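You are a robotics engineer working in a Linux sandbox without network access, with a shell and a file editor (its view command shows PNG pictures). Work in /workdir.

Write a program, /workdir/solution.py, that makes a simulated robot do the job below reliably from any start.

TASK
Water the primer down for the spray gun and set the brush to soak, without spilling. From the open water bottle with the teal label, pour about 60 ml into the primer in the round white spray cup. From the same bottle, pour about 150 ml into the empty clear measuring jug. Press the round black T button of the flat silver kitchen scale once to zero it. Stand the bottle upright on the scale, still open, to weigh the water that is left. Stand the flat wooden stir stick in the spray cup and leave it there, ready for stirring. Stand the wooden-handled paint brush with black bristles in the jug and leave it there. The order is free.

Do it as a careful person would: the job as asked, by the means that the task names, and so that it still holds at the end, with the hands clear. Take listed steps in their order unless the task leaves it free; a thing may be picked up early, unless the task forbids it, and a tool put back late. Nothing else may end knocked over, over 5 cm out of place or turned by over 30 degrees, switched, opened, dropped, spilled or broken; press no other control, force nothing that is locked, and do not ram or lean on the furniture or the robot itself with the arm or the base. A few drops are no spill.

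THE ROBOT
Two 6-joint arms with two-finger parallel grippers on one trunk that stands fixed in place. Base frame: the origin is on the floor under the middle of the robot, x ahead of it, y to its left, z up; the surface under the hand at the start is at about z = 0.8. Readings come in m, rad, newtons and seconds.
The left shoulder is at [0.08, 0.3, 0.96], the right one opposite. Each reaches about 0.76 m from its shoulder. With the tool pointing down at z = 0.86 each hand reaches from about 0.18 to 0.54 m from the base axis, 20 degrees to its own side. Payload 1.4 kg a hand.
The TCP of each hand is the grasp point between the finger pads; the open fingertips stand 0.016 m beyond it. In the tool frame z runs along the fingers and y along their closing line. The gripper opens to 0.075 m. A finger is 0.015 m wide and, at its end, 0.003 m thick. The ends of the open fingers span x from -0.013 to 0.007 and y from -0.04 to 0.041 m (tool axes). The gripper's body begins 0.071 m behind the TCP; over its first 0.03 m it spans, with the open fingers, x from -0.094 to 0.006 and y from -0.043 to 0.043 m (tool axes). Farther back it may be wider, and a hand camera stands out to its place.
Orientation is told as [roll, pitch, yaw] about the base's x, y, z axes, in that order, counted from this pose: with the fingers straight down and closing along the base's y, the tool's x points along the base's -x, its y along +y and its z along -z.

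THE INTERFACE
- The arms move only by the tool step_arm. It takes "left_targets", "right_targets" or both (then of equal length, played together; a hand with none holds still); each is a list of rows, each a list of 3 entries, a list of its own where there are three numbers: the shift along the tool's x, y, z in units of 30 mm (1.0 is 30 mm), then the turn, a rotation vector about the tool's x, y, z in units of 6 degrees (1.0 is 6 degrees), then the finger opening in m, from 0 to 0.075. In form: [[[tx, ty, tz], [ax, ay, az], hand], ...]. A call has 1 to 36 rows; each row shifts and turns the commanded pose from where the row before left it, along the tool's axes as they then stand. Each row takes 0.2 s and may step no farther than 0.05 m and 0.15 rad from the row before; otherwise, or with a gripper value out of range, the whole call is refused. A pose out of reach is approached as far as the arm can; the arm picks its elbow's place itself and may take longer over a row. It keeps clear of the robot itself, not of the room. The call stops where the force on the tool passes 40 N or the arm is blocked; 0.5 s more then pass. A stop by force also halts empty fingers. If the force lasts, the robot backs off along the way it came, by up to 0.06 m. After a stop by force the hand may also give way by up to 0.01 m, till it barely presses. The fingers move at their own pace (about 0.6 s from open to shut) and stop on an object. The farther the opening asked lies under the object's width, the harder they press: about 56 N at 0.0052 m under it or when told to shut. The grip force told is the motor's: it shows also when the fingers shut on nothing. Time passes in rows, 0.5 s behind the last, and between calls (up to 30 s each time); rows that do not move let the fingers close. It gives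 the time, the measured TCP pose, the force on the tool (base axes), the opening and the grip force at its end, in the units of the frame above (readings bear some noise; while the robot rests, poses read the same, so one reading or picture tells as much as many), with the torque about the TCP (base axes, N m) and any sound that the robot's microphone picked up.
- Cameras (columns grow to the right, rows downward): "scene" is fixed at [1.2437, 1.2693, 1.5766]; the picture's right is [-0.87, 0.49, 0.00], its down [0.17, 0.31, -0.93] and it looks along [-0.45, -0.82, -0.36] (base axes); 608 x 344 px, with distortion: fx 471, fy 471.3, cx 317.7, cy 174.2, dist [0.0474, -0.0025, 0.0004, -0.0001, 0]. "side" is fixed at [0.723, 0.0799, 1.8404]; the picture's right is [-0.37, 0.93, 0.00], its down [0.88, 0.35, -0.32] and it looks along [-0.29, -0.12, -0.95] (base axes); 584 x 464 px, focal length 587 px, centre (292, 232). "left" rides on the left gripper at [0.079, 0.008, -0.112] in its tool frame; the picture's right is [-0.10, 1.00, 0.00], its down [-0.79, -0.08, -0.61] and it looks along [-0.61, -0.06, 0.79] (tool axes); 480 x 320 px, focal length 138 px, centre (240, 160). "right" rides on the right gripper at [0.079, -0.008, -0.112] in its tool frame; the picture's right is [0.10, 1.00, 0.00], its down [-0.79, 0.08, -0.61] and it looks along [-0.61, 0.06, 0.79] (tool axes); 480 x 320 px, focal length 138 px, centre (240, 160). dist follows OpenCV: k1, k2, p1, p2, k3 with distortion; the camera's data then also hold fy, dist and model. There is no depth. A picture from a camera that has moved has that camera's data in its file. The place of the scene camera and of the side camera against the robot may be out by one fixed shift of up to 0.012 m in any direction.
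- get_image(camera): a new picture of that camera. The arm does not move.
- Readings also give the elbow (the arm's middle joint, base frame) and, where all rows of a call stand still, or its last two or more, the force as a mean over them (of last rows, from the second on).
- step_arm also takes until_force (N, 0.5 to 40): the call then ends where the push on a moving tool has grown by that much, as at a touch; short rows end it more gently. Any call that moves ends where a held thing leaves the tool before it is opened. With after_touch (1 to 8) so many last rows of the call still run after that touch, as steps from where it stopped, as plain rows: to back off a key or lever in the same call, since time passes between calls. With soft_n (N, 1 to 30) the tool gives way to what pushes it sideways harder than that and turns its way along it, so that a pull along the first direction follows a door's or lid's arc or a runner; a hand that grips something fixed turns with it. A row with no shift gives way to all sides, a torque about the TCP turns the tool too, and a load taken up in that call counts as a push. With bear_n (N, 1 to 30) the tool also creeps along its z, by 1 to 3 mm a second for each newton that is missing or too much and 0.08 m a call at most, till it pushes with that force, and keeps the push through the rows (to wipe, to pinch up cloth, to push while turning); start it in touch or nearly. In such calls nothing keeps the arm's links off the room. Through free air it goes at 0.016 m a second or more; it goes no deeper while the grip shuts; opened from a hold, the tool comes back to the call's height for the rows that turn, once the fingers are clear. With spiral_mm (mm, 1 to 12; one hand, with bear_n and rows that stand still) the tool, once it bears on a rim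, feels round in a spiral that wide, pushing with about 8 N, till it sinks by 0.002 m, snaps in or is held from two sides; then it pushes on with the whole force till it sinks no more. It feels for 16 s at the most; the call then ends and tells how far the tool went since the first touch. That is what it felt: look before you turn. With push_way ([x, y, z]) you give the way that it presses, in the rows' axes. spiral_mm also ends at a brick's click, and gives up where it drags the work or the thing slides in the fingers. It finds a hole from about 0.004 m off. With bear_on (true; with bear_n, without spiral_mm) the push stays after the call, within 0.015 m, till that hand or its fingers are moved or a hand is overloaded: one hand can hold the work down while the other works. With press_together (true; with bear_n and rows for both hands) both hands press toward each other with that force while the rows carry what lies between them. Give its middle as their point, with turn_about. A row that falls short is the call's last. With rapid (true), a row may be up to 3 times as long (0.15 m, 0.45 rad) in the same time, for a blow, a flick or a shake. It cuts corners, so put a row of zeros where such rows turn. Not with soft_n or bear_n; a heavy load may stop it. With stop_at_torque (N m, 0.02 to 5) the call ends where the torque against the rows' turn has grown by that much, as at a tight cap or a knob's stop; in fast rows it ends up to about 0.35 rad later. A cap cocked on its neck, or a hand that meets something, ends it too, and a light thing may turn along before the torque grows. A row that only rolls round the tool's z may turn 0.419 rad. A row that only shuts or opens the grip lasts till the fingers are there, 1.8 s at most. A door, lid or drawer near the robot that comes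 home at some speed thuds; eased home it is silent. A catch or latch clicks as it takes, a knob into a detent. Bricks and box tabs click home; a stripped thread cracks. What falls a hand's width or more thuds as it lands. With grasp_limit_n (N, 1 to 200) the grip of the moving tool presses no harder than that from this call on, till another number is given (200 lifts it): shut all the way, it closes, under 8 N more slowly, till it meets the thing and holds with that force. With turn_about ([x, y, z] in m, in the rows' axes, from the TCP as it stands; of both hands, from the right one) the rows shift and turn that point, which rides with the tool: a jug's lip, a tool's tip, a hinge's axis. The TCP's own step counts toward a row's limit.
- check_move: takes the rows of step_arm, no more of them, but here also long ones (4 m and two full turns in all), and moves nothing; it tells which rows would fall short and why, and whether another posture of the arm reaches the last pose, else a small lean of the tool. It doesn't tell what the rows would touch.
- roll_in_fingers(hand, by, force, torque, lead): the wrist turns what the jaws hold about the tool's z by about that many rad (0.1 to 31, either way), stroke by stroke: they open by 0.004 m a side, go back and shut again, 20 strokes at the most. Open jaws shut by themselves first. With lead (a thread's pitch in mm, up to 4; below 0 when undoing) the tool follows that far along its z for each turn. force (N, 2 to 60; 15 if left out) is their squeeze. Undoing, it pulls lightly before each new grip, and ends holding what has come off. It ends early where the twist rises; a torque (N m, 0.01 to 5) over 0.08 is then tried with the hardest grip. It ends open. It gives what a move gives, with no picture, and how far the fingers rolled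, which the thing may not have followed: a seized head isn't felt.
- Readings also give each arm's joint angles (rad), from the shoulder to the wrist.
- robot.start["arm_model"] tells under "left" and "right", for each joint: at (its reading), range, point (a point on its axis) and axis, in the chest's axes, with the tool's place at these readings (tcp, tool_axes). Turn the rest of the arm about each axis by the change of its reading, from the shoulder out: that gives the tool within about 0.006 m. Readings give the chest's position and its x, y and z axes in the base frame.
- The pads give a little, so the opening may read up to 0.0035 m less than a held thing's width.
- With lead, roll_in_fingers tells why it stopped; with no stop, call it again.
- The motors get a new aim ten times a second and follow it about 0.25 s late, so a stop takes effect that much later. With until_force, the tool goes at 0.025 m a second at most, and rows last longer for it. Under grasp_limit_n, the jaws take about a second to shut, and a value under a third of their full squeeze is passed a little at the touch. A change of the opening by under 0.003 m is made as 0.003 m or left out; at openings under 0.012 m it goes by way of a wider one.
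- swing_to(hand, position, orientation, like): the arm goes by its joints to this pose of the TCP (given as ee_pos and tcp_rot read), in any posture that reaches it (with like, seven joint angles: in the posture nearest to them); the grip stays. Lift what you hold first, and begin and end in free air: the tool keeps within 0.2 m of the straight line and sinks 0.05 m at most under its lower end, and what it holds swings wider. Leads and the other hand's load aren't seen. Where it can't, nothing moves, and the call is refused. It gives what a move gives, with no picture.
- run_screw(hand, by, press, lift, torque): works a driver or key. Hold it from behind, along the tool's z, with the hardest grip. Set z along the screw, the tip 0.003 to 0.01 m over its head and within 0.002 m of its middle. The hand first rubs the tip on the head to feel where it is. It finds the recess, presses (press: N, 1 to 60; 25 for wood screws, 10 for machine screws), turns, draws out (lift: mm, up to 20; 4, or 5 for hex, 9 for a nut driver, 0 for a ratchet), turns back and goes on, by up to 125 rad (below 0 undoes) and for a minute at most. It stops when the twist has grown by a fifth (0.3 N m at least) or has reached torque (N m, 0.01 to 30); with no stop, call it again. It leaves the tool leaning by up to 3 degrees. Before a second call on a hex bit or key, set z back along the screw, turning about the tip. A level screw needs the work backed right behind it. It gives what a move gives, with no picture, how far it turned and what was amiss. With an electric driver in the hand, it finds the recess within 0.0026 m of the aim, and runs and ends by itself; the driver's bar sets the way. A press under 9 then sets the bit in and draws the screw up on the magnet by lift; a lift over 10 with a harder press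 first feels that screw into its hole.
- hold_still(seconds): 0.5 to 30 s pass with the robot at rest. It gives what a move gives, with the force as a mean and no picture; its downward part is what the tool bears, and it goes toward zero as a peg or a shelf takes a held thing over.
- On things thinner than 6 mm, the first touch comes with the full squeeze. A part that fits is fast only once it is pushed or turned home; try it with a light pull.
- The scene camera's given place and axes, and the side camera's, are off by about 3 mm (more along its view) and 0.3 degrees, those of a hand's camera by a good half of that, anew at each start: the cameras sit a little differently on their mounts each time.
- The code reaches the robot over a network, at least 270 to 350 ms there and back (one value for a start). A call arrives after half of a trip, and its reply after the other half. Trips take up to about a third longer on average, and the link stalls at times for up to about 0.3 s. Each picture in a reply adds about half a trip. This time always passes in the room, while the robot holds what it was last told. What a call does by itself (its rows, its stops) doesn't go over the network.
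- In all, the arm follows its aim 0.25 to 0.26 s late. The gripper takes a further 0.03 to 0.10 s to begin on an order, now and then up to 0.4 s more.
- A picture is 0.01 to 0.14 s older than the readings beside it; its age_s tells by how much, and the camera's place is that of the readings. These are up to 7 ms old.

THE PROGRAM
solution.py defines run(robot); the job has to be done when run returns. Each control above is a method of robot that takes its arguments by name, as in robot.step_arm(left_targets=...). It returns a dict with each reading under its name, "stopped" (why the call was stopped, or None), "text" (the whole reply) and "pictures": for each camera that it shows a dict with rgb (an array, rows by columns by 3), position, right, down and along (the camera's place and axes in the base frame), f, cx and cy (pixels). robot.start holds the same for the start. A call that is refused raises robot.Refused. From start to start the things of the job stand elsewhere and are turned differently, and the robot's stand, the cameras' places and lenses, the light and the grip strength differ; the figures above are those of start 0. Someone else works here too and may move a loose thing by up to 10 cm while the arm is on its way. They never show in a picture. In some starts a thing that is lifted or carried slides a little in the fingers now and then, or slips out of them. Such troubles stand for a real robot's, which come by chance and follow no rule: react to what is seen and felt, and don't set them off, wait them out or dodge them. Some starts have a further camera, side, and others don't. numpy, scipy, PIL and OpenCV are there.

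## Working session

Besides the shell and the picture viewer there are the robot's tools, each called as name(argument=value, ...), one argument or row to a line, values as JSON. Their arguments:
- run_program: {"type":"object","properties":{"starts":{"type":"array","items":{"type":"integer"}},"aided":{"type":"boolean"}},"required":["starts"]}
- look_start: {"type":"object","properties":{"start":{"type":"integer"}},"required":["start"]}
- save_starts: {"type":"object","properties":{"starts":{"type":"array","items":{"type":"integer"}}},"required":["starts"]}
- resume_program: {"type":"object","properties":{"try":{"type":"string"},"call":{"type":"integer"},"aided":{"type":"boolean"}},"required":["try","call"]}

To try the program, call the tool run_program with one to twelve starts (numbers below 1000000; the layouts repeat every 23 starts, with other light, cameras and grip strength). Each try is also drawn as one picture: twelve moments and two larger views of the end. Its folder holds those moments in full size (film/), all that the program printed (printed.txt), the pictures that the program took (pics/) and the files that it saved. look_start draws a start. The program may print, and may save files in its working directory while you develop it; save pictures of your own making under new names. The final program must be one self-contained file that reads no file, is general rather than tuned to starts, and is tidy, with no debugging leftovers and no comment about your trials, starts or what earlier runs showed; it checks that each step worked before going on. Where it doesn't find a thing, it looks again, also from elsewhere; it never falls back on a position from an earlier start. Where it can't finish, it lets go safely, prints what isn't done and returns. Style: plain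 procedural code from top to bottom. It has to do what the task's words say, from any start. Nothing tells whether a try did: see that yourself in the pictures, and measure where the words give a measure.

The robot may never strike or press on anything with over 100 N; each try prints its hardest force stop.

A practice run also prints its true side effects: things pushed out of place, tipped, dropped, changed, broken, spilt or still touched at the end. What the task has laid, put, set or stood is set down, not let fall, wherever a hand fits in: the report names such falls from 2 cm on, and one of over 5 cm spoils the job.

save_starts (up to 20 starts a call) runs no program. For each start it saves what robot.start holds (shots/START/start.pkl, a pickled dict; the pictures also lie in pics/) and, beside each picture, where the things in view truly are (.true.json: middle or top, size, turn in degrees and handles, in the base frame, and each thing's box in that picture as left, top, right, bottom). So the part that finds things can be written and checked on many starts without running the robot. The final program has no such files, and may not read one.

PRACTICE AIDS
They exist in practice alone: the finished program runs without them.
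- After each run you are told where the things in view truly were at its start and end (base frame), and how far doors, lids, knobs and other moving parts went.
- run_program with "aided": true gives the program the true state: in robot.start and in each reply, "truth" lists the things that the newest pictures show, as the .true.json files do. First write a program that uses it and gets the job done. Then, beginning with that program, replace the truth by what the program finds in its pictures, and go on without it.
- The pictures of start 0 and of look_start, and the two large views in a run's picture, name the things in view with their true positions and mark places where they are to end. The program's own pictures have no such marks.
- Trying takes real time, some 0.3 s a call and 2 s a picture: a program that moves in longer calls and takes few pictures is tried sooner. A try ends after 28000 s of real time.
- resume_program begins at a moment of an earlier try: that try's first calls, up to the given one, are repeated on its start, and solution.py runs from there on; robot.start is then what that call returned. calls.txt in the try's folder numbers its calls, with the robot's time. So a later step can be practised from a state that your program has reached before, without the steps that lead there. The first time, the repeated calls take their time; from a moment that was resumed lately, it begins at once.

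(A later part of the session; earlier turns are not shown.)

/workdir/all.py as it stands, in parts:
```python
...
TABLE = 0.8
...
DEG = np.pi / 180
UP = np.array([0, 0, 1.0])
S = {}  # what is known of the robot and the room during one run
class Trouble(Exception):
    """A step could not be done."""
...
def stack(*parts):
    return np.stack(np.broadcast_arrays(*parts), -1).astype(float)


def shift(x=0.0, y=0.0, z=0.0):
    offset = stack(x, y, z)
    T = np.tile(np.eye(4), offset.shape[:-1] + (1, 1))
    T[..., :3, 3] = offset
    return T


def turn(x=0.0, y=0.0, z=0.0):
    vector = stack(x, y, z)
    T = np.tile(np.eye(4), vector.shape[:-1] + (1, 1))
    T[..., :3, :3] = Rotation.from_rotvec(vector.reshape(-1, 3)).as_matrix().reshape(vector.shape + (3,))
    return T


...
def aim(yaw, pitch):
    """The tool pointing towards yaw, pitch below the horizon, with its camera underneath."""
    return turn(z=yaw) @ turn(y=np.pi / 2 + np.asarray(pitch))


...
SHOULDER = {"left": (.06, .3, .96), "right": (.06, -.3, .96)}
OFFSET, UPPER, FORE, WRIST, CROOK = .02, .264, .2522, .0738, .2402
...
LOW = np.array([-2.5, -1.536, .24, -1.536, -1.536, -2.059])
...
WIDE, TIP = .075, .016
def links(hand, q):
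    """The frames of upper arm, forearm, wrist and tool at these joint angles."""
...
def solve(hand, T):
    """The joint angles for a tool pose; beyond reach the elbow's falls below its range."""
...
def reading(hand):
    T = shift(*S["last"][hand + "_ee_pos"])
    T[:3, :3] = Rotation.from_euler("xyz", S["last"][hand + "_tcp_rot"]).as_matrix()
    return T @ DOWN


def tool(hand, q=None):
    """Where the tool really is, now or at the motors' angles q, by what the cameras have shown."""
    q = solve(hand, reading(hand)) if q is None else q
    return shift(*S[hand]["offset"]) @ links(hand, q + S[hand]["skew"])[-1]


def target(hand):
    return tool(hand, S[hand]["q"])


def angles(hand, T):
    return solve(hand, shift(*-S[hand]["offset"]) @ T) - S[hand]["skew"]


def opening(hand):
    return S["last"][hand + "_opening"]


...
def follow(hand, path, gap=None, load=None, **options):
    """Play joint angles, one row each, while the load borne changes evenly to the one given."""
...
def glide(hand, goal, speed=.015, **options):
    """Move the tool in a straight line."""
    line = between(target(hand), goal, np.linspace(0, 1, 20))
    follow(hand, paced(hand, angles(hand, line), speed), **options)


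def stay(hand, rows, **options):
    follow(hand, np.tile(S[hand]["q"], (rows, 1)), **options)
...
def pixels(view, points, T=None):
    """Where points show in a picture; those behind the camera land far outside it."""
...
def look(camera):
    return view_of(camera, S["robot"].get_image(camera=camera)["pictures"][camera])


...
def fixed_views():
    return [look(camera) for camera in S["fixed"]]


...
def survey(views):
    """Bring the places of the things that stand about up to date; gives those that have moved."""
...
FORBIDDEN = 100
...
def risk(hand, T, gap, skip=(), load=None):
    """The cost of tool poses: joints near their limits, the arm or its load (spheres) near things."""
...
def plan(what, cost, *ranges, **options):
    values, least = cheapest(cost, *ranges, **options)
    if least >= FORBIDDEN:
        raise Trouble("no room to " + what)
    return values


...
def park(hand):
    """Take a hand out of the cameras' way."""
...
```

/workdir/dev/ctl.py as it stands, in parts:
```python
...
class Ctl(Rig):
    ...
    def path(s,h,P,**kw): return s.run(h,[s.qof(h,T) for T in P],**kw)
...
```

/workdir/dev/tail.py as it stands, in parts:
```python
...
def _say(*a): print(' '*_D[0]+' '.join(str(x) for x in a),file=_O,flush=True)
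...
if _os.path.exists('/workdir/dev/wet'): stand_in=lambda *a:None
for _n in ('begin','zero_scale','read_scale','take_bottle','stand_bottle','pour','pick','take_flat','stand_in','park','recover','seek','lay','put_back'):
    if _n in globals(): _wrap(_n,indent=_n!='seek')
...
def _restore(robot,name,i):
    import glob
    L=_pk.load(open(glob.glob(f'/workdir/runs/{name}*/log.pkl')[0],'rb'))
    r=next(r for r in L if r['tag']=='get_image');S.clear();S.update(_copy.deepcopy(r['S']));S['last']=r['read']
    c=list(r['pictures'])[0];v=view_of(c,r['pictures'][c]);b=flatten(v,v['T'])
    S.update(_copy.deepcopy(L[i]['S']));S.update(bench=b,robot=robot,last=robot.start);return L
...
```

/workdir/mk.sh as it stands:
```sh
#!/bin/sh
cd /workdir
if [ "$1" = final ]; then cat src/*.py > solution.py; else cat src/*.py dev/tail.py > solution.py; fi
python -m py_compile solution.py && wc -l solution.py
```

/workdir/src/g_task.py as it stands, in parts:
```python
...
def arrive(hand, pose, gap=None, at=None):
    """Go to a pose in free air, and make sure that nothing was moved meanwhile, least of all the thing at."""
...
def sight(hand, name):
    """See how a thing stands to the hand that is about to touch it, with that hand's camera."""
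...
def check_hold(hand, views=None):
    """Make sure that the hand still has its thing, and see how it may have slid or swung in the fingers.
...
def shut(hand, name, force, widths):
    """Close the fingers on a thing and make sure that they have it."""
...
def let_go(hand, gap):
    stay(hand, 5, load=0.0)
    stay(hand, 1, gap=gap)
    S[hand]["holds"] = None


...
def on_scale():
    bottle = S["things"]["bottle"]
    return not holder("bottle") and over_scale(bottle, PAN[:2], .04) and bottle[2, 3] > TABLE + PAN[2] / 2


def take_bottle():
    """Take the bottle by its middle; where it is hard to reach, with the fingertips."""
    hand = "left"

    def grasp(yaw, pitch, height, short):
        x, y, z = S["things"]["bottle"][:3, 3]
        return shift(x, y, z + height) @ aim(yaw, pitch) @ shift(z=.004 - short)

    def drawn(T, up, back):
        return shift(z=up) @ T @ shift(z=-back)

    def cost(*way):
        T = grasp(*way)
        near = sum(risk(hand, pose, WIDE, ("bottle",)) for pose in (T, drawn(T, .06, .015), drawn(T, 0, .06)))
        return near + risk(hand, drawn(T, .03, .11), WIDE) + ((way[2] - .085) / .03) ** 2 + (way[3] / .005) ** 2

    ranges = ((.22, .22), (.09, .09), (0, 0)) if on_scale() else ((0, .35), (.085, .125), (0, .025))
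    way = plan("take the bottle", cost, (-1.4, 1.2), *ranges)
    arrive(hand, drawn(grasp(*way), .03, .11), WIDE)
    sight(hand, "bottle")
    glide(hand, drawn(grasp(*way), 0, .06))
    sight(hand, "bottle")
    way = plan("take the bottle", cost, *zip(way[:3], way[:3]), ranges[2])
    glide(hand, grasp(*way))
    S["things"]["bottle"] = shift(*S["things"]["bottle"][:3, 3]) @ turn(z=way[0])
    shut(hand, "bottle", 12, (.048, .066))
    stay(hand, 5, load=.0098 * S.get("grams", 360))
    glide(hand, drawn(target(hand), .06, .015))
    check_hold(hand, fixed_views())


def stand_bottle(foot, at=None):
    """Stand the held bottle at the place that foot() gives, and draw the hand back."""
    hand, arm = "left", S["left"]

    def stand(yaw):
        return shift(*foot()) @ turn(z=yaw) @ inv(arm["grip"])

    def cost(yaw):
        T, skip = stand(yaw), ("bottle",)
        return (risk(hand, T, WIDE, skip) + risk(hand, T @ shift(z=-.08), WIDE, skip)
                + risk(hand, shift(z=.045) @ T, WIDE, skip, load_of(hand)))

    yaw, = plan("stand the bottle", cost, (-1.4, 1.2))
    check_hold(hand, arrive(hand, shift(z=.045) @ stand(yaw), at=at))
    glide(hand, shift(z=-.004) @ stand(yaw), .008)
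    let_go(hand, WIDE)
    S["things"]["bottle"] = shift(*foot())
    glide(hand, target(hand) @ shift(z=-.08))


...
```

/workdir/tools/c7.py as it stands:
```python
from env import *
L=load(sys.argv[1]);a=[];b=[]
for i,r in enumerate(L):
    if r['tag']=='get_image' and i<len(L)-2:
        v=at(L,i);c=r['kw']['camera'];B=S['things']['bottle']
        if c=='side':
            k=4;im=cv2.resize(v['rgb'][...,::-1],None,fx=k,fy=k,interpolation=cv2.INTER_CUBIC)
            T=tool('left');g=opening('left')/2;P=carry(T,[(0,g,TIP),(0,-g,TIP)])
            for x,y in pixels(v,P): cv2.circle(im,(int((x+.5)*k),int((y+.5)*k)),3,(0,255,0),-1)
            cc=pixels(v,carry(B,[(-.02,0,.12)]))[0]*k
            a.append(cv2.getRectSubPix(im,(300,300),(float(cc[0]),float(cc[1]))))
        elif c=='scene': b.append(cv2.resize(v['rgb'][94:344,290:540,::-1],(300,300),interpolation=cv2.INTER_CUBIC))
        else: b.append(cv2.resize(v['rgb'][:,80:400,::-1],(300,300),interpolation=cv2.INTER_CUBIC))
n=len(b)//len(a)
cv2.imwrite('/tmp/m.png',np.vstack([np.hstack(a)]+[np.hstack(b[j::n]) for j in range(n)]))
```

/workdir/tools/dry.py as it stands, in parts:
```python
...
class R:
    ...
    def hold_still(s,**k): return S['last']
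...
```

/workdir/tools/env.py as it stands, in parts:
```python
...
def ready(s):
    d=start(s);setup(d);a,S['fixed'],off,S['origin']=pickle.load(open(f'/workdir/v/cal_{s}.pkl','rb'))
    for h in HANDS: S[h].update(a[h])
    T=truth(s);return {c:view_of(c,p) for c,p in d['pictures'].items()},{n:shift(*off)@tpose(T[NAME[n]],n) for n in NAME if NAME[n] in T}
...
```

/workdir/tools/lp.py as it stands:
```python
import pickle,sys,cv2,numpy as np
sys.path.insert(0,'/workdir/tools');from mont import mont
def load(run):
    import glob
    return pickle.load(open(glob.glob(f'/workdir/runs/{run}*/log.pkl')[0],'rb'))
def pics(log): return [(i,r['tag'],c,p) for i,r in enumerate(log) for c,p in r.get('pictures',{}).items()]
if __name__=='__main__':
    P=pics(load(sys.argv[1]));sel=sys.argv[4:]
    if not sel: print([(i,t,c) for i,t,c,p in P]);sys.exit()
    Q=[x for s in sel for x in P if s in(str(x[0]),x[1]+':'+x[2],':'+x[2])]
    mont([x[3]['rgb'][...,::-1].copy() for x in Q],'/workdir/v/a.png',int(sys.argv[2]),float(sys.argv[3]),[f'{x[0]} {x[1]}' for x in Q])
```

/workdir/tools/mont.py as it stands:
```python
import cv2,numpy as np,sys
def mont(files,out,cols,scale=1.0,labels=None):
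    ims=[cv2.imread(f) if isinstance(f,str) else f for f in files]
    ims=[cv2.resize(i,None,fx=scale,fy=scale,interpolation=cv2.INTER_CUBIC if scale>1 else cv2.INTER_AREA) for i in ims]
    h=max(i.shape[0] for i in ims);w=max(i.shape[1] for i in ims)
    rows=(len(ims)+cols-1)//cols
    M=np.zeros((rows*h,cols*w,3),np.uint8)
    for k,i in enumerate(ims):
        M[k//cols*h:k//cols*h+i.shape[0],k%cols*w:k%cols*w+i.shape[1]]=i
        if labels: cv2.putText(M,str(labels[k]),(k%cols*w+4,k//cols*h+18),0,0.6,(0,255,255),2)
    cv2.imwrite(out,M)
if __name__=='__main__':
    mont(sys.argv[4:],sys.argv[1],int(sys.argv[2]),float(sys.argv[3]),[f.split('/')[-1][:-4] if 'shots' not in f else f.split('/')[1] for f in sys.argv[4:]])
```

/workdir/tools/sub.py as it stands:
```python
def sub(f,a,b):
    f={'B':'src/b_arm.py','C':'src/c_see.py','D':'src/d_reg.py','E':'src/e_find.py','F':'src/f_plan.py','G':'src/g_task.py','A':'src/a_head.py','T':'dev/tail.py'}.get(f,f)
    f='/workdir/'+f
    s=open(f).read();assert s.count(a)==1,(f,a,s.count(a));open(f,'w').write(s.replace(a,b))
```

View /tmp/m.png

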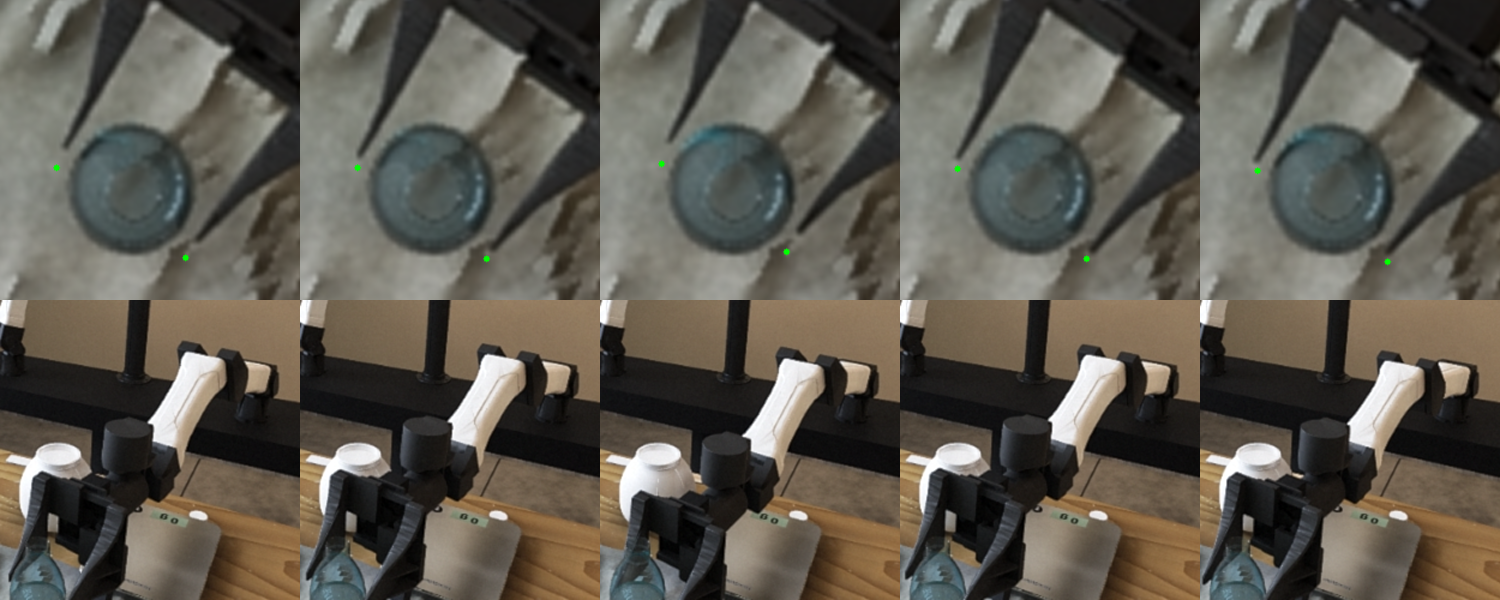

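```bash
cd /workdir && python - <<'E'
import sys
sys.path.insert(0,'tools'); from sub import sub
s=open('src/g_task.py').read()
a=s.index('def take_bottle():');b=s.index('def stand_bottle(')
new='''def drawn(T, up, back):
    return shift(z=up) @ T @ shift(z=-back)


def fetch_bottle(yaw):
    """Pinch a bottle that is all but out of reach with the fingertips, and stand it a little nearer."""
    hand, arm = "left", S["left"]
    grasp = shift(*S["things"]["bottle"][:3, 3] + .13 * UP) @ aim(yaw, -.03)
    if risk(hand, drawn(grasp, .01, .05), WIDE, ("bottle",)) >= FORBIDDEN:
        raise Trouble("no room to fetch the bottle")
    arrive(hand, drawn(grasp, .03, .11), WIDE)
    sight(hand, "bottle")
    glide(hand, drawn(grasp, .01, .05))
    stretched = np.maximum(angles(hand, grasp @ shift(z=.008)), LOW)
    follow(hand, np.linspace(arm["q"], stretched, 30))  # by the joints, for the elbow is quick near its end
    shut(hand, "bottle", 12, (.04, .066))
    follow(hand, np.linspace(stretched, angles(hand, drawn(grasp, .012, .03)), 14), load=3.0)
    glide(hand, drawn(grasp, .012, .07), .006)
    glide(hand, drawn(grasp, -.01, .07), .004)
    let_go(hand, WIDE)
    S["things"]["bottle"] = shift(*(tool(hand) @ arm["grip"])[:2, 3], TABLE)
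    glide(hand, drawn(grasp, .03, .15))
    park(hand)
    survey(fixed_views())


def take_bottle():
    """Take the bottle by its middle."""
    hand = "left"

    def grasp(yaw, pitch, height):
        return shift(*S["things"]["bottle"][:3, 3] + stack(0, 0, height)) @ aim(yaw, pitch) @ shift(z=.004)

    def cost(yaw, pitch, height):
        T = grasp(yaw, pitch, height)
        near = sum(risk(hand, pose, WIDE, ("bottle",)) for pose in (T, drawn(T, .06, .015), drawn(T, 0, .06)))
        return near + risk(hand, drawn(T, .03, .11), WIDE) + ((height - .085) / .03) ** 2

    x, y, _ = S["things"]["bottle"][:3, 3] - SHOULDER[hand]
    if np.hypot(x, y) > .745:
        fetch_bottle(np.arctan2(y, x))
    ranges = ((.22, .22), (.09, .09)) if on_scale() else ((0, .35), (.085, .125))
    way = plan("take the bottle", cost, (-1.4, 1.2), *ranges)
    arrive(hand, drawn(grasp(*way), .03, .11), WIDE)
    sight(hand, "bottle")
    glide(hand, drawn(grasp(*way), 0, .06))
    sight(hand, "bottle")
    glide(hand, grasp(*way))
    S["things"]["bottle"] = shift(*S["things"]["bottle"][:3, 3]) @ turn(z=way[0])
    shut(hand, "bottle", 12, (.048, .066))
    stay(hand, 5, load=.0098 * S.get("grams", 360))
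    glide(hand, drawn(target(hand), .06, .015))
    check_hold(hand, fixed_views())


'''
open('src/g_task.py','w').write(s[:a]+new+s[b:])
sub('T',"'take_bottle','stand_bottle'","'take_bottle','fetch_bottle','stand_bottle'")
E
cat > dev/resume.py <<'E'
def _run(robot):
    L=_restore(robot,'022_start2313',19)
    S['left']=_copy.deepcopy(L[17]['S']['left'])
    f=globals()['follow']
    def g(*a,**k):
        f(*a,**k)
        _say('      bottle',[(t['centre'],t['tilt']) for t in S['last']['truth'] if t['name']=='water bottle'])
    globals()['follow']=g
    take_bottle()
E
./mk.sh; sed -n 14,19p runs/022_start2313/calls.txt; sed -n 18,28p runs/022_start2313/out.txt | cut -c1-140; cd tools; python dry.py -v 13 | head -30
```

```text
1546 solution.py
14 40.5 s get_image
15 43.5 s step_arm
16 46.0 s step_arm
17 48.7 s step_arm
18 53.5 s step_arm
19 53.8 s get_image
 fit scale left12 q=0.92 w=68 moved [-1 -5  0] [ 0.   0.  -0.1] | vs truth [-2 -1  0] tilt 0.0/0
   l #13 n=7 at [0.453 0.175 0.861] err [ 0  0 -2] [-0.1  0.2  0.2] op 0.0 36.0 F [0.1, 1.1, 2.0]
 cal left None [-14   2   4] [-3.3 -0.4 -1.8] q=0.42
 fit scale left14 q=0.87 w=69 moved [ 0 -1  0] [ 0.   0.  -0.3] | vs truth [-1 -2  0] tilt 0.0/0
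   l #15 n=4 at [0.453 0.174 0.844] err [1 0 0] [-0.1  0.   0.1] op 0.0 36.4 F [2.7, -1.4, 3.2]
 ! 16 ['heard: click']
   l #16 n=8 at [0.453 0.174 0.829] err [ 0 -1  7] [-0.1 -0.3 -0. ] op 0.0 36.2 F [1.6, 0.0, 6.5]
   l #17 n=9 at [0.453 0.174 0.896] err [-1  0 -1] [0.1 0.4 0. ] op 0.0 36.2 F [0.3, -0.3, -2.3]
> take_bottle #18 t=48.7 real=80
 plan [-0.164  0.017  0.125  0.016] cost 19.07
   l #18 n=18 at [0.699 0.195 0.957] err [-2 -1 -2] [ 0.   0.  -0.3] op 0.075 0.1 F [-4.8, 0.7, 1.7]Traceback (most recent call last):
  File "/workdir/tools/dry.py", line 35, in <module>
    try: f()
         ~^^
  File "/workdir/all.py", line 1188, in share_water
    weigh()
    ~~~~~^^
  File "/workdir/all.py", line 1173, in weigh
    take_bottle()
    ~~~~~~~~~~~^^
  File "/workdir/all.py", line 1078, in take_bottle
    way = plan("take the bottle", cost, (-1.4, 1.2), *ranges)
  File "/workdir/all.py", line 791, in plan
    values, least = cheapest(cost, *ranges, **options)
                    ~~~~~~~~^^^^^^^^^^^^^^^^^^^^^^^^^^
  File "/workdir/tools/dry.py", line 19, in ch
    v,c=_ch(cost,*r,**k);log.append((sys._getframe(1).f_code.co_name if sys._getframe(1).f_code.co_name!='plan' else sys._getframe(2).f_code.co_name,v,c));return v,c
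        ~~~^^^^^^^^^^^^^
  File "/workdir/all.py", line 783, in cheapest
    costs = cost(*tries.T)
  File "/workdir/all.py", line 1070, in cost
    T = grasp(yaw, pitch, height)
  File "/workdir/all.py", line 1067, in grasp
    return shift(*S["things"]["bottle"][:3, 3] + stack(0, 0, height)) @ aim(yaw, pitch) @ shift(z=.004)
           ~~~~~^^^^^^^^^^^^^^^^^^^^^^^^^^^^^^^^^^^^^^^^^^^^^^^^^^^^^
TypeError: shift() takes from 0 to 3 positional arguments but 501 were given
```

```bash
cd /workdir && python - <<'E'
import sys
sys.path.insert(0,'tools'); from sub import sub
sub('G','''shift(*S["things"]["bottle"][:3, 3] + stack(0, 0, height)) @ aim(yaw, pitch) @ shift(z=.004)''','''shift(*S["things"]["bottle"][:3, 3]) @ shift(z=height) @ aim(yaw, pitch) @ shift(z=.004)''')
E
./mk.sh; cd tools; python dry.py -v 13 | head -24
```

```text
1546 solution.py
   travel  0.76
   travel  0.79
   zero_scale [0.   1.36] 0.0
   take_bottle [-0.164  0.28   0.11 ] 1.0
   stand_bottle [0.256] 0.0
   travel  0.23
   read_scale [-0.041  0.9    0.156] 5.46
   travel  0.89
   take_bottle [-1.161  0.22   0.09 ] 0.24
   travel  1.18
   pour [-1.854 -0.178  0.064  0.06 ] 4.92
   travel  0.58
   stand_bottle [-1.147] 0.12
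   travel  0.46
   read_scale [-0.041  0.9    0.156] 5.46
   travel  0.77
   take_bottle [-1.161  0.22   0.09 ] 0.24
   travel  1.18
   pour [-2.272 -0.159  0.067  0.038] 4.78
   travel  0.04
   stand_bottle [-1.147] 0.12
   travel  0.46
   read_scale [-0.041  0.9    0.156] 5.46
   travel  0.77
```

resume_program(
  try="022_start2313",
  call=17,
  aided=true,
)

```text
start 2313: the program ran to its end; ended at 75 s after 9 calls; force stops 0; side effects: none; picture: runs/027_start2313/film.png
truly, at the start (base frame, m): kitchen scale tare button middle [0.454, 0.175, 0.819], slid to -0.0 (shut 0.0, open 0.002); water bottle middle [0.822, 0.172, 0.9], turned -114.0 degrees; spray cup middle [0.506, 0.047, 0.859], turned -87.0 degrees; measuring jug middle [0.599, -0.135, 0.873], turned -158.0 degrees; kitchen scale pan top [0.558, 0.23, 0.818], turned -90.0 degrees; stir stick middle [0.371, 0.025, 0.802], turned -86.0 degrees; paint brush middle [0.419, -0.265, 0.808], turned -180.0 degrees; water bottle cap middle [0.41, 0.27, 0.805], turned -90.0 degrees; kitchen scale middle [0.54, 0.23, 0.809], turned -90.0 degrees
truly, at the end (base frame, m): kitchen scale tare button middle [0.454, 0.175, 0.819], slid to -0.0 (shut 0.0, open 0.002); water bottle middle [0.844, 0.165, 0.9], turned -108.0 degrees; spray cup middle [0.506, 0.047, 0.859], turned -87.0 degrees; measuring jug middle [0.599, -0.135, 0.873], turned -158.0 degrees; kitchen scale pan top [0.558, 0.23, 0.818], turned -90.0 degrees; stir stick middle [0.371, 0.025, 0.802], turned -86.0 degrees; paint brush middle [0.419, -0.265, 0.808], turned -180.0 degrees; paint can key middle [0.934, 0.271, 0.803], turned -51.0 degrees; kitchen scale middle [0.54, 0.23, 0.809], turned -90.0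 degrees; dust sheet middle [1.025, 0.0, 0.8], its own corners [[0.625, 0.62, 0.8], [0.625, -0.62, 0.8], [1.425, -0.62, 0.8], [1.425, 0.62, 0.8]], 100% lying open; water bottle cap middle [0.41, 0.27, 0.805], turned -90.0 degrees; primer can middle [1.203, 0.077, 0.894], turned -90.0 degrees
truly, parts that move: kitchen scale tare button slides from 0 (shut) to 2 (open) mm: -0 at the start, -0 to 2 on the way, -0 at the end
*k)
           ~^^^^^^^^
  File "solution.py", line 1051, in fetch_bottle
    shut(hand, "bottle", 12, (.04, .066))
    ~~~~^^^^^^^^^^^^^^^^^^^^^^^^^^^^^^^^^
  File "solution.py", line 953, in shut
    raise Trouble(f"the fingers missed the {name}")
<run_path>.Trouble: the fingers missed the bottle
```

```bash
cd /workdir/tools && grep -v "^  File\|^    [a-z~]" ../runs/027_start2313/out.txt | cut -c1-200 | head -24; python - <<'E'
from env import *
L=load('027_start2313')
for r in L[5:]:
    print(r['t'],r['left_joint angles'],r['left_ee_pos'],r['left_opening'],r['S']['left']['q'],solve('left',r['S']['left']['command'])) if 't' in r and 'left_opening' in r else 0
E
```

```text
> take_bottle #1 t=48.7 real=45
 > fetch_bottle -0.163 #1 t=48.7 real=45
        bottle [([0.822, 0.172, 0.9], 0)]
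  survey sca 0.76/77[-1  3] bot 0.59/148[-3  3] cup 0.64/116[0 3] jug 0.41/196 sti 0.80/110[-1  2] bru 0.58/111[-1  7] 
  fit bottle left4 q=0.44 w=138 moved [ 0 -1 -1] [0.  0.1 0. ] | vs truth [-3  2 -1] tilt 0.1/0
        bottle [([0.822, 0.172, 0.9], 0)]
        bottle [([0.822, 0.172, 0.9], 0)]
        bottle [([0.844, 0.165, 0.9], 0)]
        bottle [([0.844, 0.165, 0.9], 0)]
        bottle [([0.844, 0.165, 0.9], 0)]
  TROUBLE the fingers missed the bottle
 TROUBLE the fingers missed the bottle
Traceback (most recent call last):
<run_path>.Trouble: the fingers missed the bottle

END {'jug': 0, 'cup': 0} None t 74.6 real 146 calls 10
58.8 [0.162, 1.14, 0.0, 1.082, -0.621, 1.574, -0.033] [0.7808, 0.1845, 0.9178] 0.075 [-0.164  1.142  1.082 -0.626  0.007  0.032] [-0.162  1.155  1.072 -0.614  0.004  0.037]
65.9 [0.166, 1.552, 0.0, 0.311, -0.234, 1.576, -0.035] [0.8231, 0.175, 0.8936] 0.075 [-0.164  1.57   0.24  -0.212  0.007  0.032] [-0.162  1.583  0.243 -0.2    0.003  0.037]
71.6 [0.162, 1.56, 0.0, 0.314, -0.234, 1.573, -0.037] [0.8225, 0.1772, 0.886] 0.0 [-0.164  1.57   0.24  -0.212  0.007  0.032] [-0.162  1.583  0.243 -0.2    0.003  0.037]
73.1 [0.162, 1.562, 0.0, 0.316, -0.239, 1.573, -0.037] [0.8225, 0.1775, 0.885] 0.0 [-0.164  1.57   0.24  -0.212  0.007  0.032] [-0.162  1.583  0.243 -0.2    0.003  0.037]
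74.6 [0.162, 1.543, 0.0, 0.33, -0.246, 1.573, -0.037] [0.8231, 0.1769, 0.8943] 0.0747 [-0.164  1.57   0.24  -0.212  0.007  0.032] [-0.162  1.583  0.243 -0.2    0.003  0.037]
```

```bash
cd /workdir/tools && cat > c11.py <<'E'
from env import *
a=[];b=[]
for s in (13,6,22,14):
    V,_=ready(s)
    for c,out in (('side',a),('scene',b)):
        v=V[c];k=3
        im=cv2.resize(v['rgb'][...,::-1],None,fx=k,fy=k,interpolation=cv2.INTER_CUBIC);im=np.uint8(255*(im/255.)**.5)
        h='left';q=solve(h,reading(h));F=links(h,q)
        P=np.array([(.06,.3,.895),(.06,.3,.96)]+[f[:3,3] for f in F[:3]]+[(F[2]@shift(z=WRIST))[:3,3],F[3][:3,3]])
        uv=(pixels(v,P+S['origin'])+.5)*k
        cv2.polylines(im,[np.int32(uv)],False,(0,255,255),1)
        for x,y in uv: cv2.circle(im,(int(x),int(y)),4,(0,0,255),-1)
        cc=(uv.min(0)+uv.max(0))/2
        im=cv2.getRectSubPix(im,(500,800),(float(cc[0]),float(cc[1])));cv2.putText(im,f"{s} {(S['left']['skew'][3:]/DEG).round(1)}",(5,30),0,.9,(0,255,255),2);out.append(im)
m=np.vstack([np.hstack(a),np.hstack(b)]);cv2.imwrite('/tmp/m.png',cv2.resize(m,None,fx=.75,fy=.75,interpolation=cv2.INTER_AREA))
E
python c11.py
```

```text
(no output)
```

View /tmp/m.png

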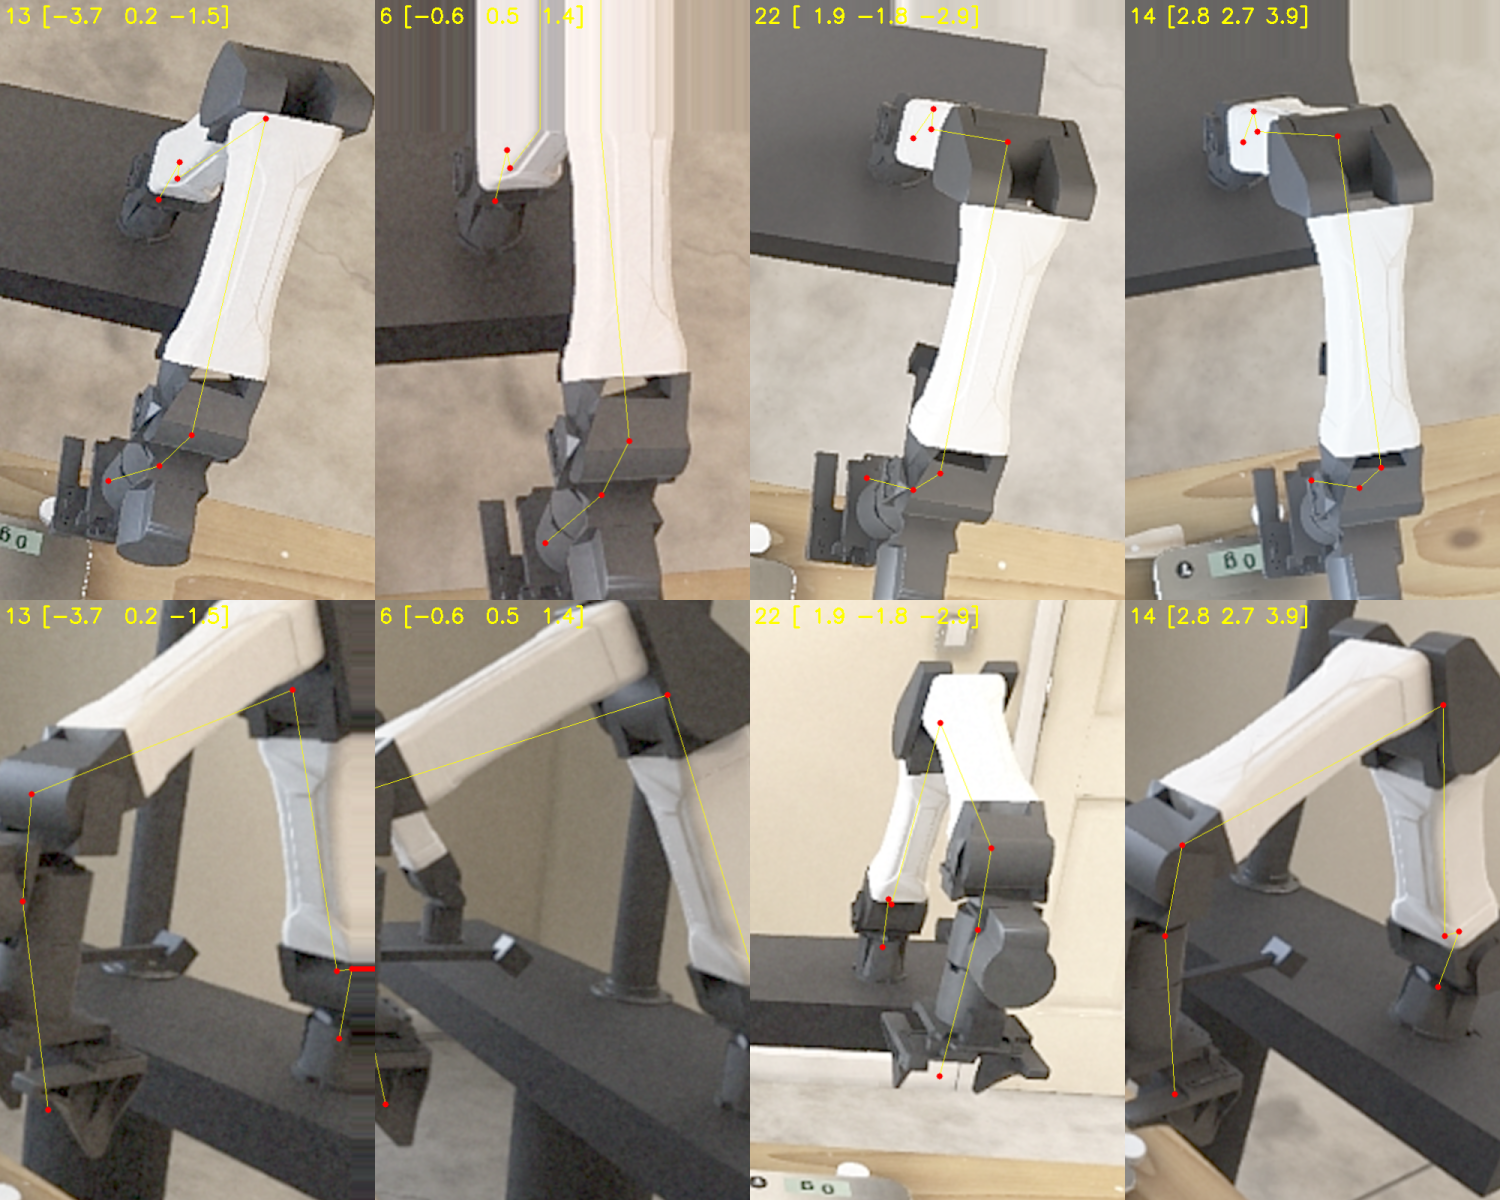

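```bash
cd /workdir && cat > dev/resume.py <<'E'
def _run(robot):
    L=_restore(robot,'022_start2313',23)
    S['left']=_copy.deepcopy(L[23]['S']['left']);S['things']=_copy.deepcopy(L[24]['S']['things']);S['left']['offset']=L[24]['S']['left']['offset'].copy()
    arm=S['left'];hand='left'
    def say(): _say('SNAP',S['last']['t'],S['last']['left_joint angles'],S['last']['left_ee_pos'],S['last']['left_contact_force'],opening(hand),[(t['centre'],t['tilt']) for t in S['last']['truth'] if t['name']=='water bottle'])
    def snap():
        say();look('side');look('scene')
    def raw(d,n=6,g=.075,**k):
        S['last']=robot.step_arm(left_targets=[[[0,0,d/3/.03],[0,0,0],g]]*3+[[[0,0,0],[0,0,0],g]]*n,**k);arm['command']=arm['command']@shift(z=d)
    x,y,z=S['things']['bottle'][:3,3]
    def grasp(short): return shift(x,y,z+.145)@aim(-.164,-.12)@shift(z=-short)
    glide(hand,grasp(.035))
    q=arm['q'];d=q[2]-LOW[2]
    follow(hand,np.linspace(q,q+(0,d/2,-d,d/2,0,0),30)[1:])
    raw(.0035)
    for k in range(6):
        S['last']=robot.hold_still(seconds=.5);say()
    snap()
    for k in range(3):
        S['last']=robot.hold_still(seconds=.7);snap()
    raw(0,0,0,grasp_limit_n=12);snap()
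E
./mk.sh
```

```text
1546 solution.py
```

resume_program(
  try="022_start2313",
  call=23,
  aided=true,
)

```text
start 2313: the program ran to its end; ended at 92 s after 25 calls; force stops 0; side effects: water bottle is still touched; picture: runs/028_start2313/film.png
truly, at the start (base frame, m): kitchen scale tare button middle [0.454, 0.175, 0.819], slid to -0.0 (shut 0.0, open 0.002); water bottle middle [0.822, 0.172, 0.9], turned -114.0 degrees; spray cup middle [0.506, 0.047, 0.859], turned -87.0 degrees; measuring jug middle [0.599, -0.135, 0.873], turned -158.0 degrees; kitchen scale pan top [0.558, 0.23, 0.818], turned -90.0 degrees; stir stick middle [0.371, 0.025, 0.802], turned -86.0 degrees; paint brush middle [0.419, -0.265, 0.808], turned -180.0 degrees; water bottle cap middle [0.41, 0.27, 0.805], turned -90.0 degrees; kitchen scale middle [0.54, 0.23, 0.809], turned -90.0 degrees
truly, at the end (base frame, m): kitchen scale tare button middle [0.454, 0.175, 0.819], slid to -0.0 (shut 0.0, open 0.002); water bottle middle [0.811, 0.174, 0.9], turned -115.0 degrees; spray cup middle [0.506, 0.047, 0.859], turned -87.0 degrees; measuring jug middle [0.599, -0.135, 0.873], turned -158.0 degrees; kitchen scale pan top [0.558, 0.23, 0.818], turned -90.0 degrees; stir stick middle [0.371, 0.025, 0.802], turned -86.0 degrees; paint brush middle [0.419, -0.265, 0.808], turned -180.0 degrees; paint can key middle [0.934, 0.271, 0.803], turned -51.0 degrees; kitchen scale middle [0.54, 0.23, 0.809], turned -90.0 degrees; dust sheet middle [1.025, 0.0, 0.8], its own corners [[0.625, 0.62, 0.8], [0.625, -0.62, 0.8], [1.425, -0.62, 0.8], [1.425, 0.62, 0.8]], 100% lying open; water bottle cap middle [0.41, 0.27, 0.805], turned -90.0 degrees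; primer can middle [1.203, 0.077, 0.894], turned -90.0 degrees
truly, parts that move: kitchen scale tare button slides from 0 (shut) to 2 (open) mm: -0 at the start, -0 to -0 on the way, -0 at the end
```

```bash
cd /workdir/tools && cat ../runs/028_start2313/out.txt | cut -c1-260; python c7.py 028_start2313
```

```text
  l #1 n=7 at [0.785 0.181 0.941] err [1 0 1] [ 0.2 -0.  -0.1] op 0.075 0.1 F [-9.3, 1.5, 2.0]
  l #2 n=29 at [0.817 0.175 0.935] err [ 0  0 10] [ 0.1 -0.8 -0.3] op 0.075 0.0 F [-3.4, 1.5, 4.0]
! 3 ['left hand out of reach, approached as far as the arm can: row 2 (row 2: the arm is stretched; short by 0.003 m and 0.0 rad)']
SNAP 70.8 [0.164, 1.62, 0.0, 0.255, -0.353, 1.573, -0.035] [0.8274, 0.1746, 0.8992] [0.2, -0.3, -2.3] 0.075 [([0.822, 0.172, 0.9], 0)]
SNAP 72.2 [0.164, 1.62, 0.0, 0.257, -0.354, 1.573, -0.035] [0.8274, 0.1746, 0.8991] [1.2, -0.7, -1.6] 0.075 [([0.822, 0.172, 0.9], 0)]
SNAP 73.6 [0.164, 1.62, 0.0, 0.257, -0.354, 1.573, -0.035] [0.8274, 0.1745, 0.8991] [1.7, -0.2, -2.2] 0.075 [([0.822, 0.172, 0.9], 0)]
SNAP 75.0 [0.164, 1.618, 0.0, 0.257, -0.354, 1.573, -0.035] [0.8274, 0.1745, 0.8991] [1.1, 0.1, -1.5] 0.075 [([0.822, 0.172, 0.9], 0)]
SNAP 76.4 [0.164, 1.618, 0.0, 0.258, -0.354, 1.573, -0.035] [0.8274, 0.1745, 0.8991] [1.5, -0.4, -1.3] 0.075 [([0.822, 0.172, 0.9], 0)]
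SNAP 77.8 [0.164, 1.618, 0.0, 0.258, -0.354, 1.573, -0.035] [0.8274, 0.1745, 0.8991] [1.4, 0.2, -1.8] 0.075 [([0.822, 0.172, 0.9], 0)]
SNAP 77.8 [0.164, 1.618, 0.0, 0.258, -0.354, 1.573, -0.035] [0.8274, 0.1745, 0.8991] [1.4, 0.2, -1.8] 0.075 [([0.822, 0.172, 0.9], 0)]
SNAP 80.4 [0.164, 1.618, 0.0, 0.258, -0.354, 1.573, -0.035] [0.8274, 0.1745, 0.899] [2.2, -0.8, -2.2] 0.075 [([0.822, 0.172, 0.9], 0)]
SNAP 83.1 [0.164, 1.616, 0.0, 0.26, -0.354, 1.573, -0.035] [0.8274, 0.1745, 0.899] [1.8, 0.4, -2.5] 0.075 [([0.822, 0.172, 0.9], 0)]
SNAP 85.8 [0.164, 1.616, 0.0, 0.26, -0.354, 1.573, -0.035] [0.8273, 0.1745, 0.8989] [1.4, -0.2, -2.7] 0.075 [([0.822, 0.172, 0.9], 0)]
SNAP 89.4 [0.166, 1.625, 0.0, 0.283, -0.349, 1.576, -0.037] [0.8254, 0.175, 0.88] [3.8, -1.9, -0.8] 0.0552 [([0.815, 0.173, 0.9], 1)]
END {'jug': 0, 'cup': 0} None t 89.4 real 299 calls 26
```

View /tmp/m.png

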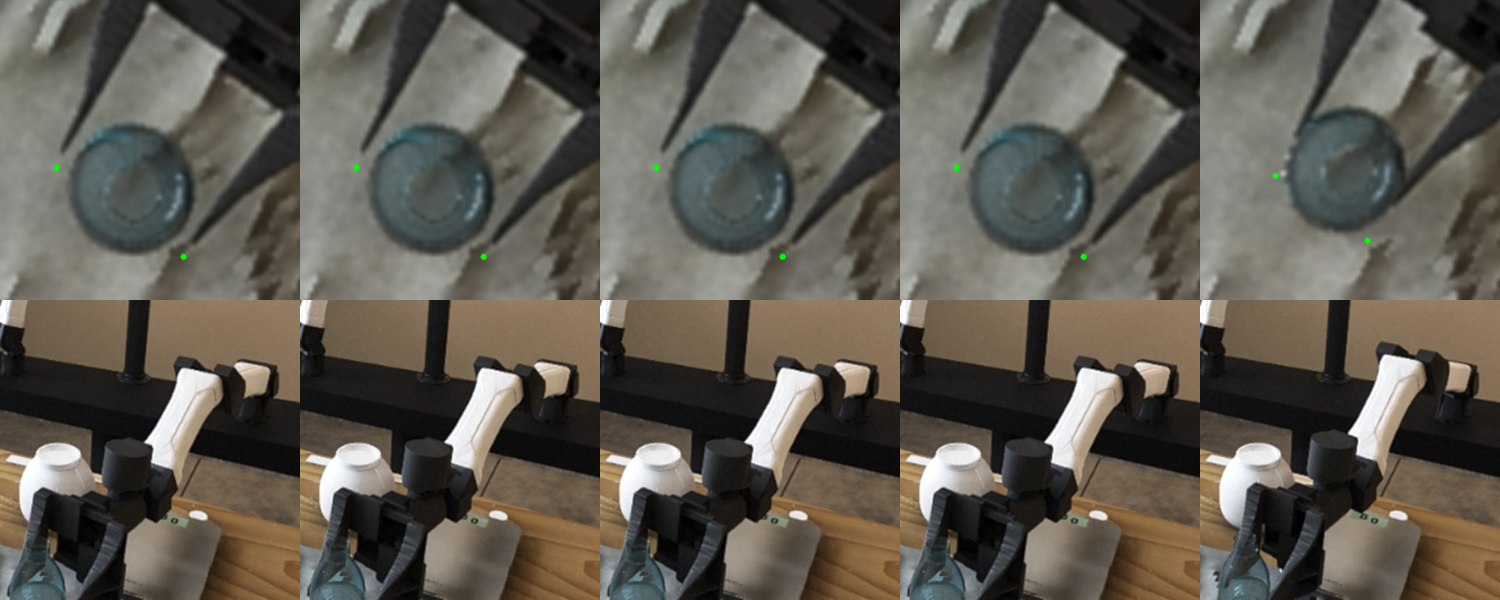

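```bash
cd /workdir && cat > dev/resume.py <<'E'
def _run(robot):
    L=_restore(robot,'022_start2313',23)
    S['left']=_copy.deepcopy(L[23]['S']['left']);S['things']=_copy.deepcopy(L[24]['S']['things']);S['left']['offset']=L[24]['S']['left']['offset'].copy()
    arm=S['left'];hand='left'
    x,y,z=S['things']['bottle'][:3,3]
    def grasp(short): return shift(x,y,z+.15)@aim(-.164,-.12)@shift(z=-short)
    glide(hand,grasp(.035));look('side')
    for e in (.65,.5,.38,.24):
        q=arm['q'];d=q[2]-e
        follow(hand,np.linspace(q,q+(0,d/2,-d,d/2,0,0),10)[1:]);look('side')
        for k in range(5 if e>.3 else 10):
            stay(hand,1 if k<7 else 6);look('side')
    for k in range(8):
        S['last']=robot.step_arm(left_targets=[[[0,0,.002/.03],[0,0,0],.075]]*(2 if k<5 else 8));look('side')
E
./mk.sh
```

```text
1546 solution.py
```

resume_program(
  try="022_start2313",
  call=23,
)

```text
start 2313: the program ran to its end; ended at 136 s after 78 calls; force stops 0; side effects: none; picture: runs/029_start2313/film.png
truly, at the start (base frame, m): kitchen scale tare button middle [0.454, 0.175, 0.819], slid to -0.0 (shut 0.0, open 0.002); water bottle middle [0.822, 0.172, 0.9], turned -114.0 degrees; spray cup middle [0.506, 0.047, 0.859], turned -87.0 degrees; measuring jug middle [0.599, -0.135, 0.873], turned -158.0 degrees; kitchen scale pan top [0.558, 0.23, 0.818], turned -90.0 degrees; stir stick middle [0.371, 0.025, 0.802], turned -86.0 degrees; paint brush middle [0.419, -0.265, 0.808], turned -180.0 degrees; water bottle cap middle [0.41, 0.27, 0.805], turned -90.0 degrees; kitchen scale middle [0.54, 0.23, 0.809], turned -90.0 degrees
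truly, at the end (base frame, m): kitchen scale tare button middle [0.454, 0.175, 0.819], slid to -0.0 (shut 0.0, open 0.002); water bottle middle [0.822, 0.172, 0.9], turned -114.0 degrees; spray cup middle [0.506, 0.047, 0.859], turned -87.0 degrees; measuring jug middle [0.599, -0.135, 0.873], turned -158.0 degrees; kitchen scale pan top [0.558, 0.23, 0.818], turned -90.0 degrees; stir stick middle [0.371, 0.025, 0.802], turned -86.0 degrees; paint brush middle [0.419, -0.265, 0.808], turned -180.0 degrees; paint can key middle [0.934, 0.271, 0.803], turned -51.0 degrees; dust sheet middle [1.025, 0.0, 0.8], its own corners [[0.625, 0.62, 0.8], [0.625, -0.62, 0.8], [1.425, -0.62, 0.8], [1.425, 0.62, 0.8]], 100% lying open; kitchen scale middle [0.54, 0.23, 0.809], turned -90.0 degrees; primer can middle [1.203, 0.077, 0.894], turned -90.0 degrees; water bottle cap middle [0.41, 0.27, 0.805], turned -90.0 degrees
truly, parts that move: kitchen scale tare button slides from 0 (shut) to 2 (open) mm: -0 at the start, -0 to -0 on the way, -0 at the end
```

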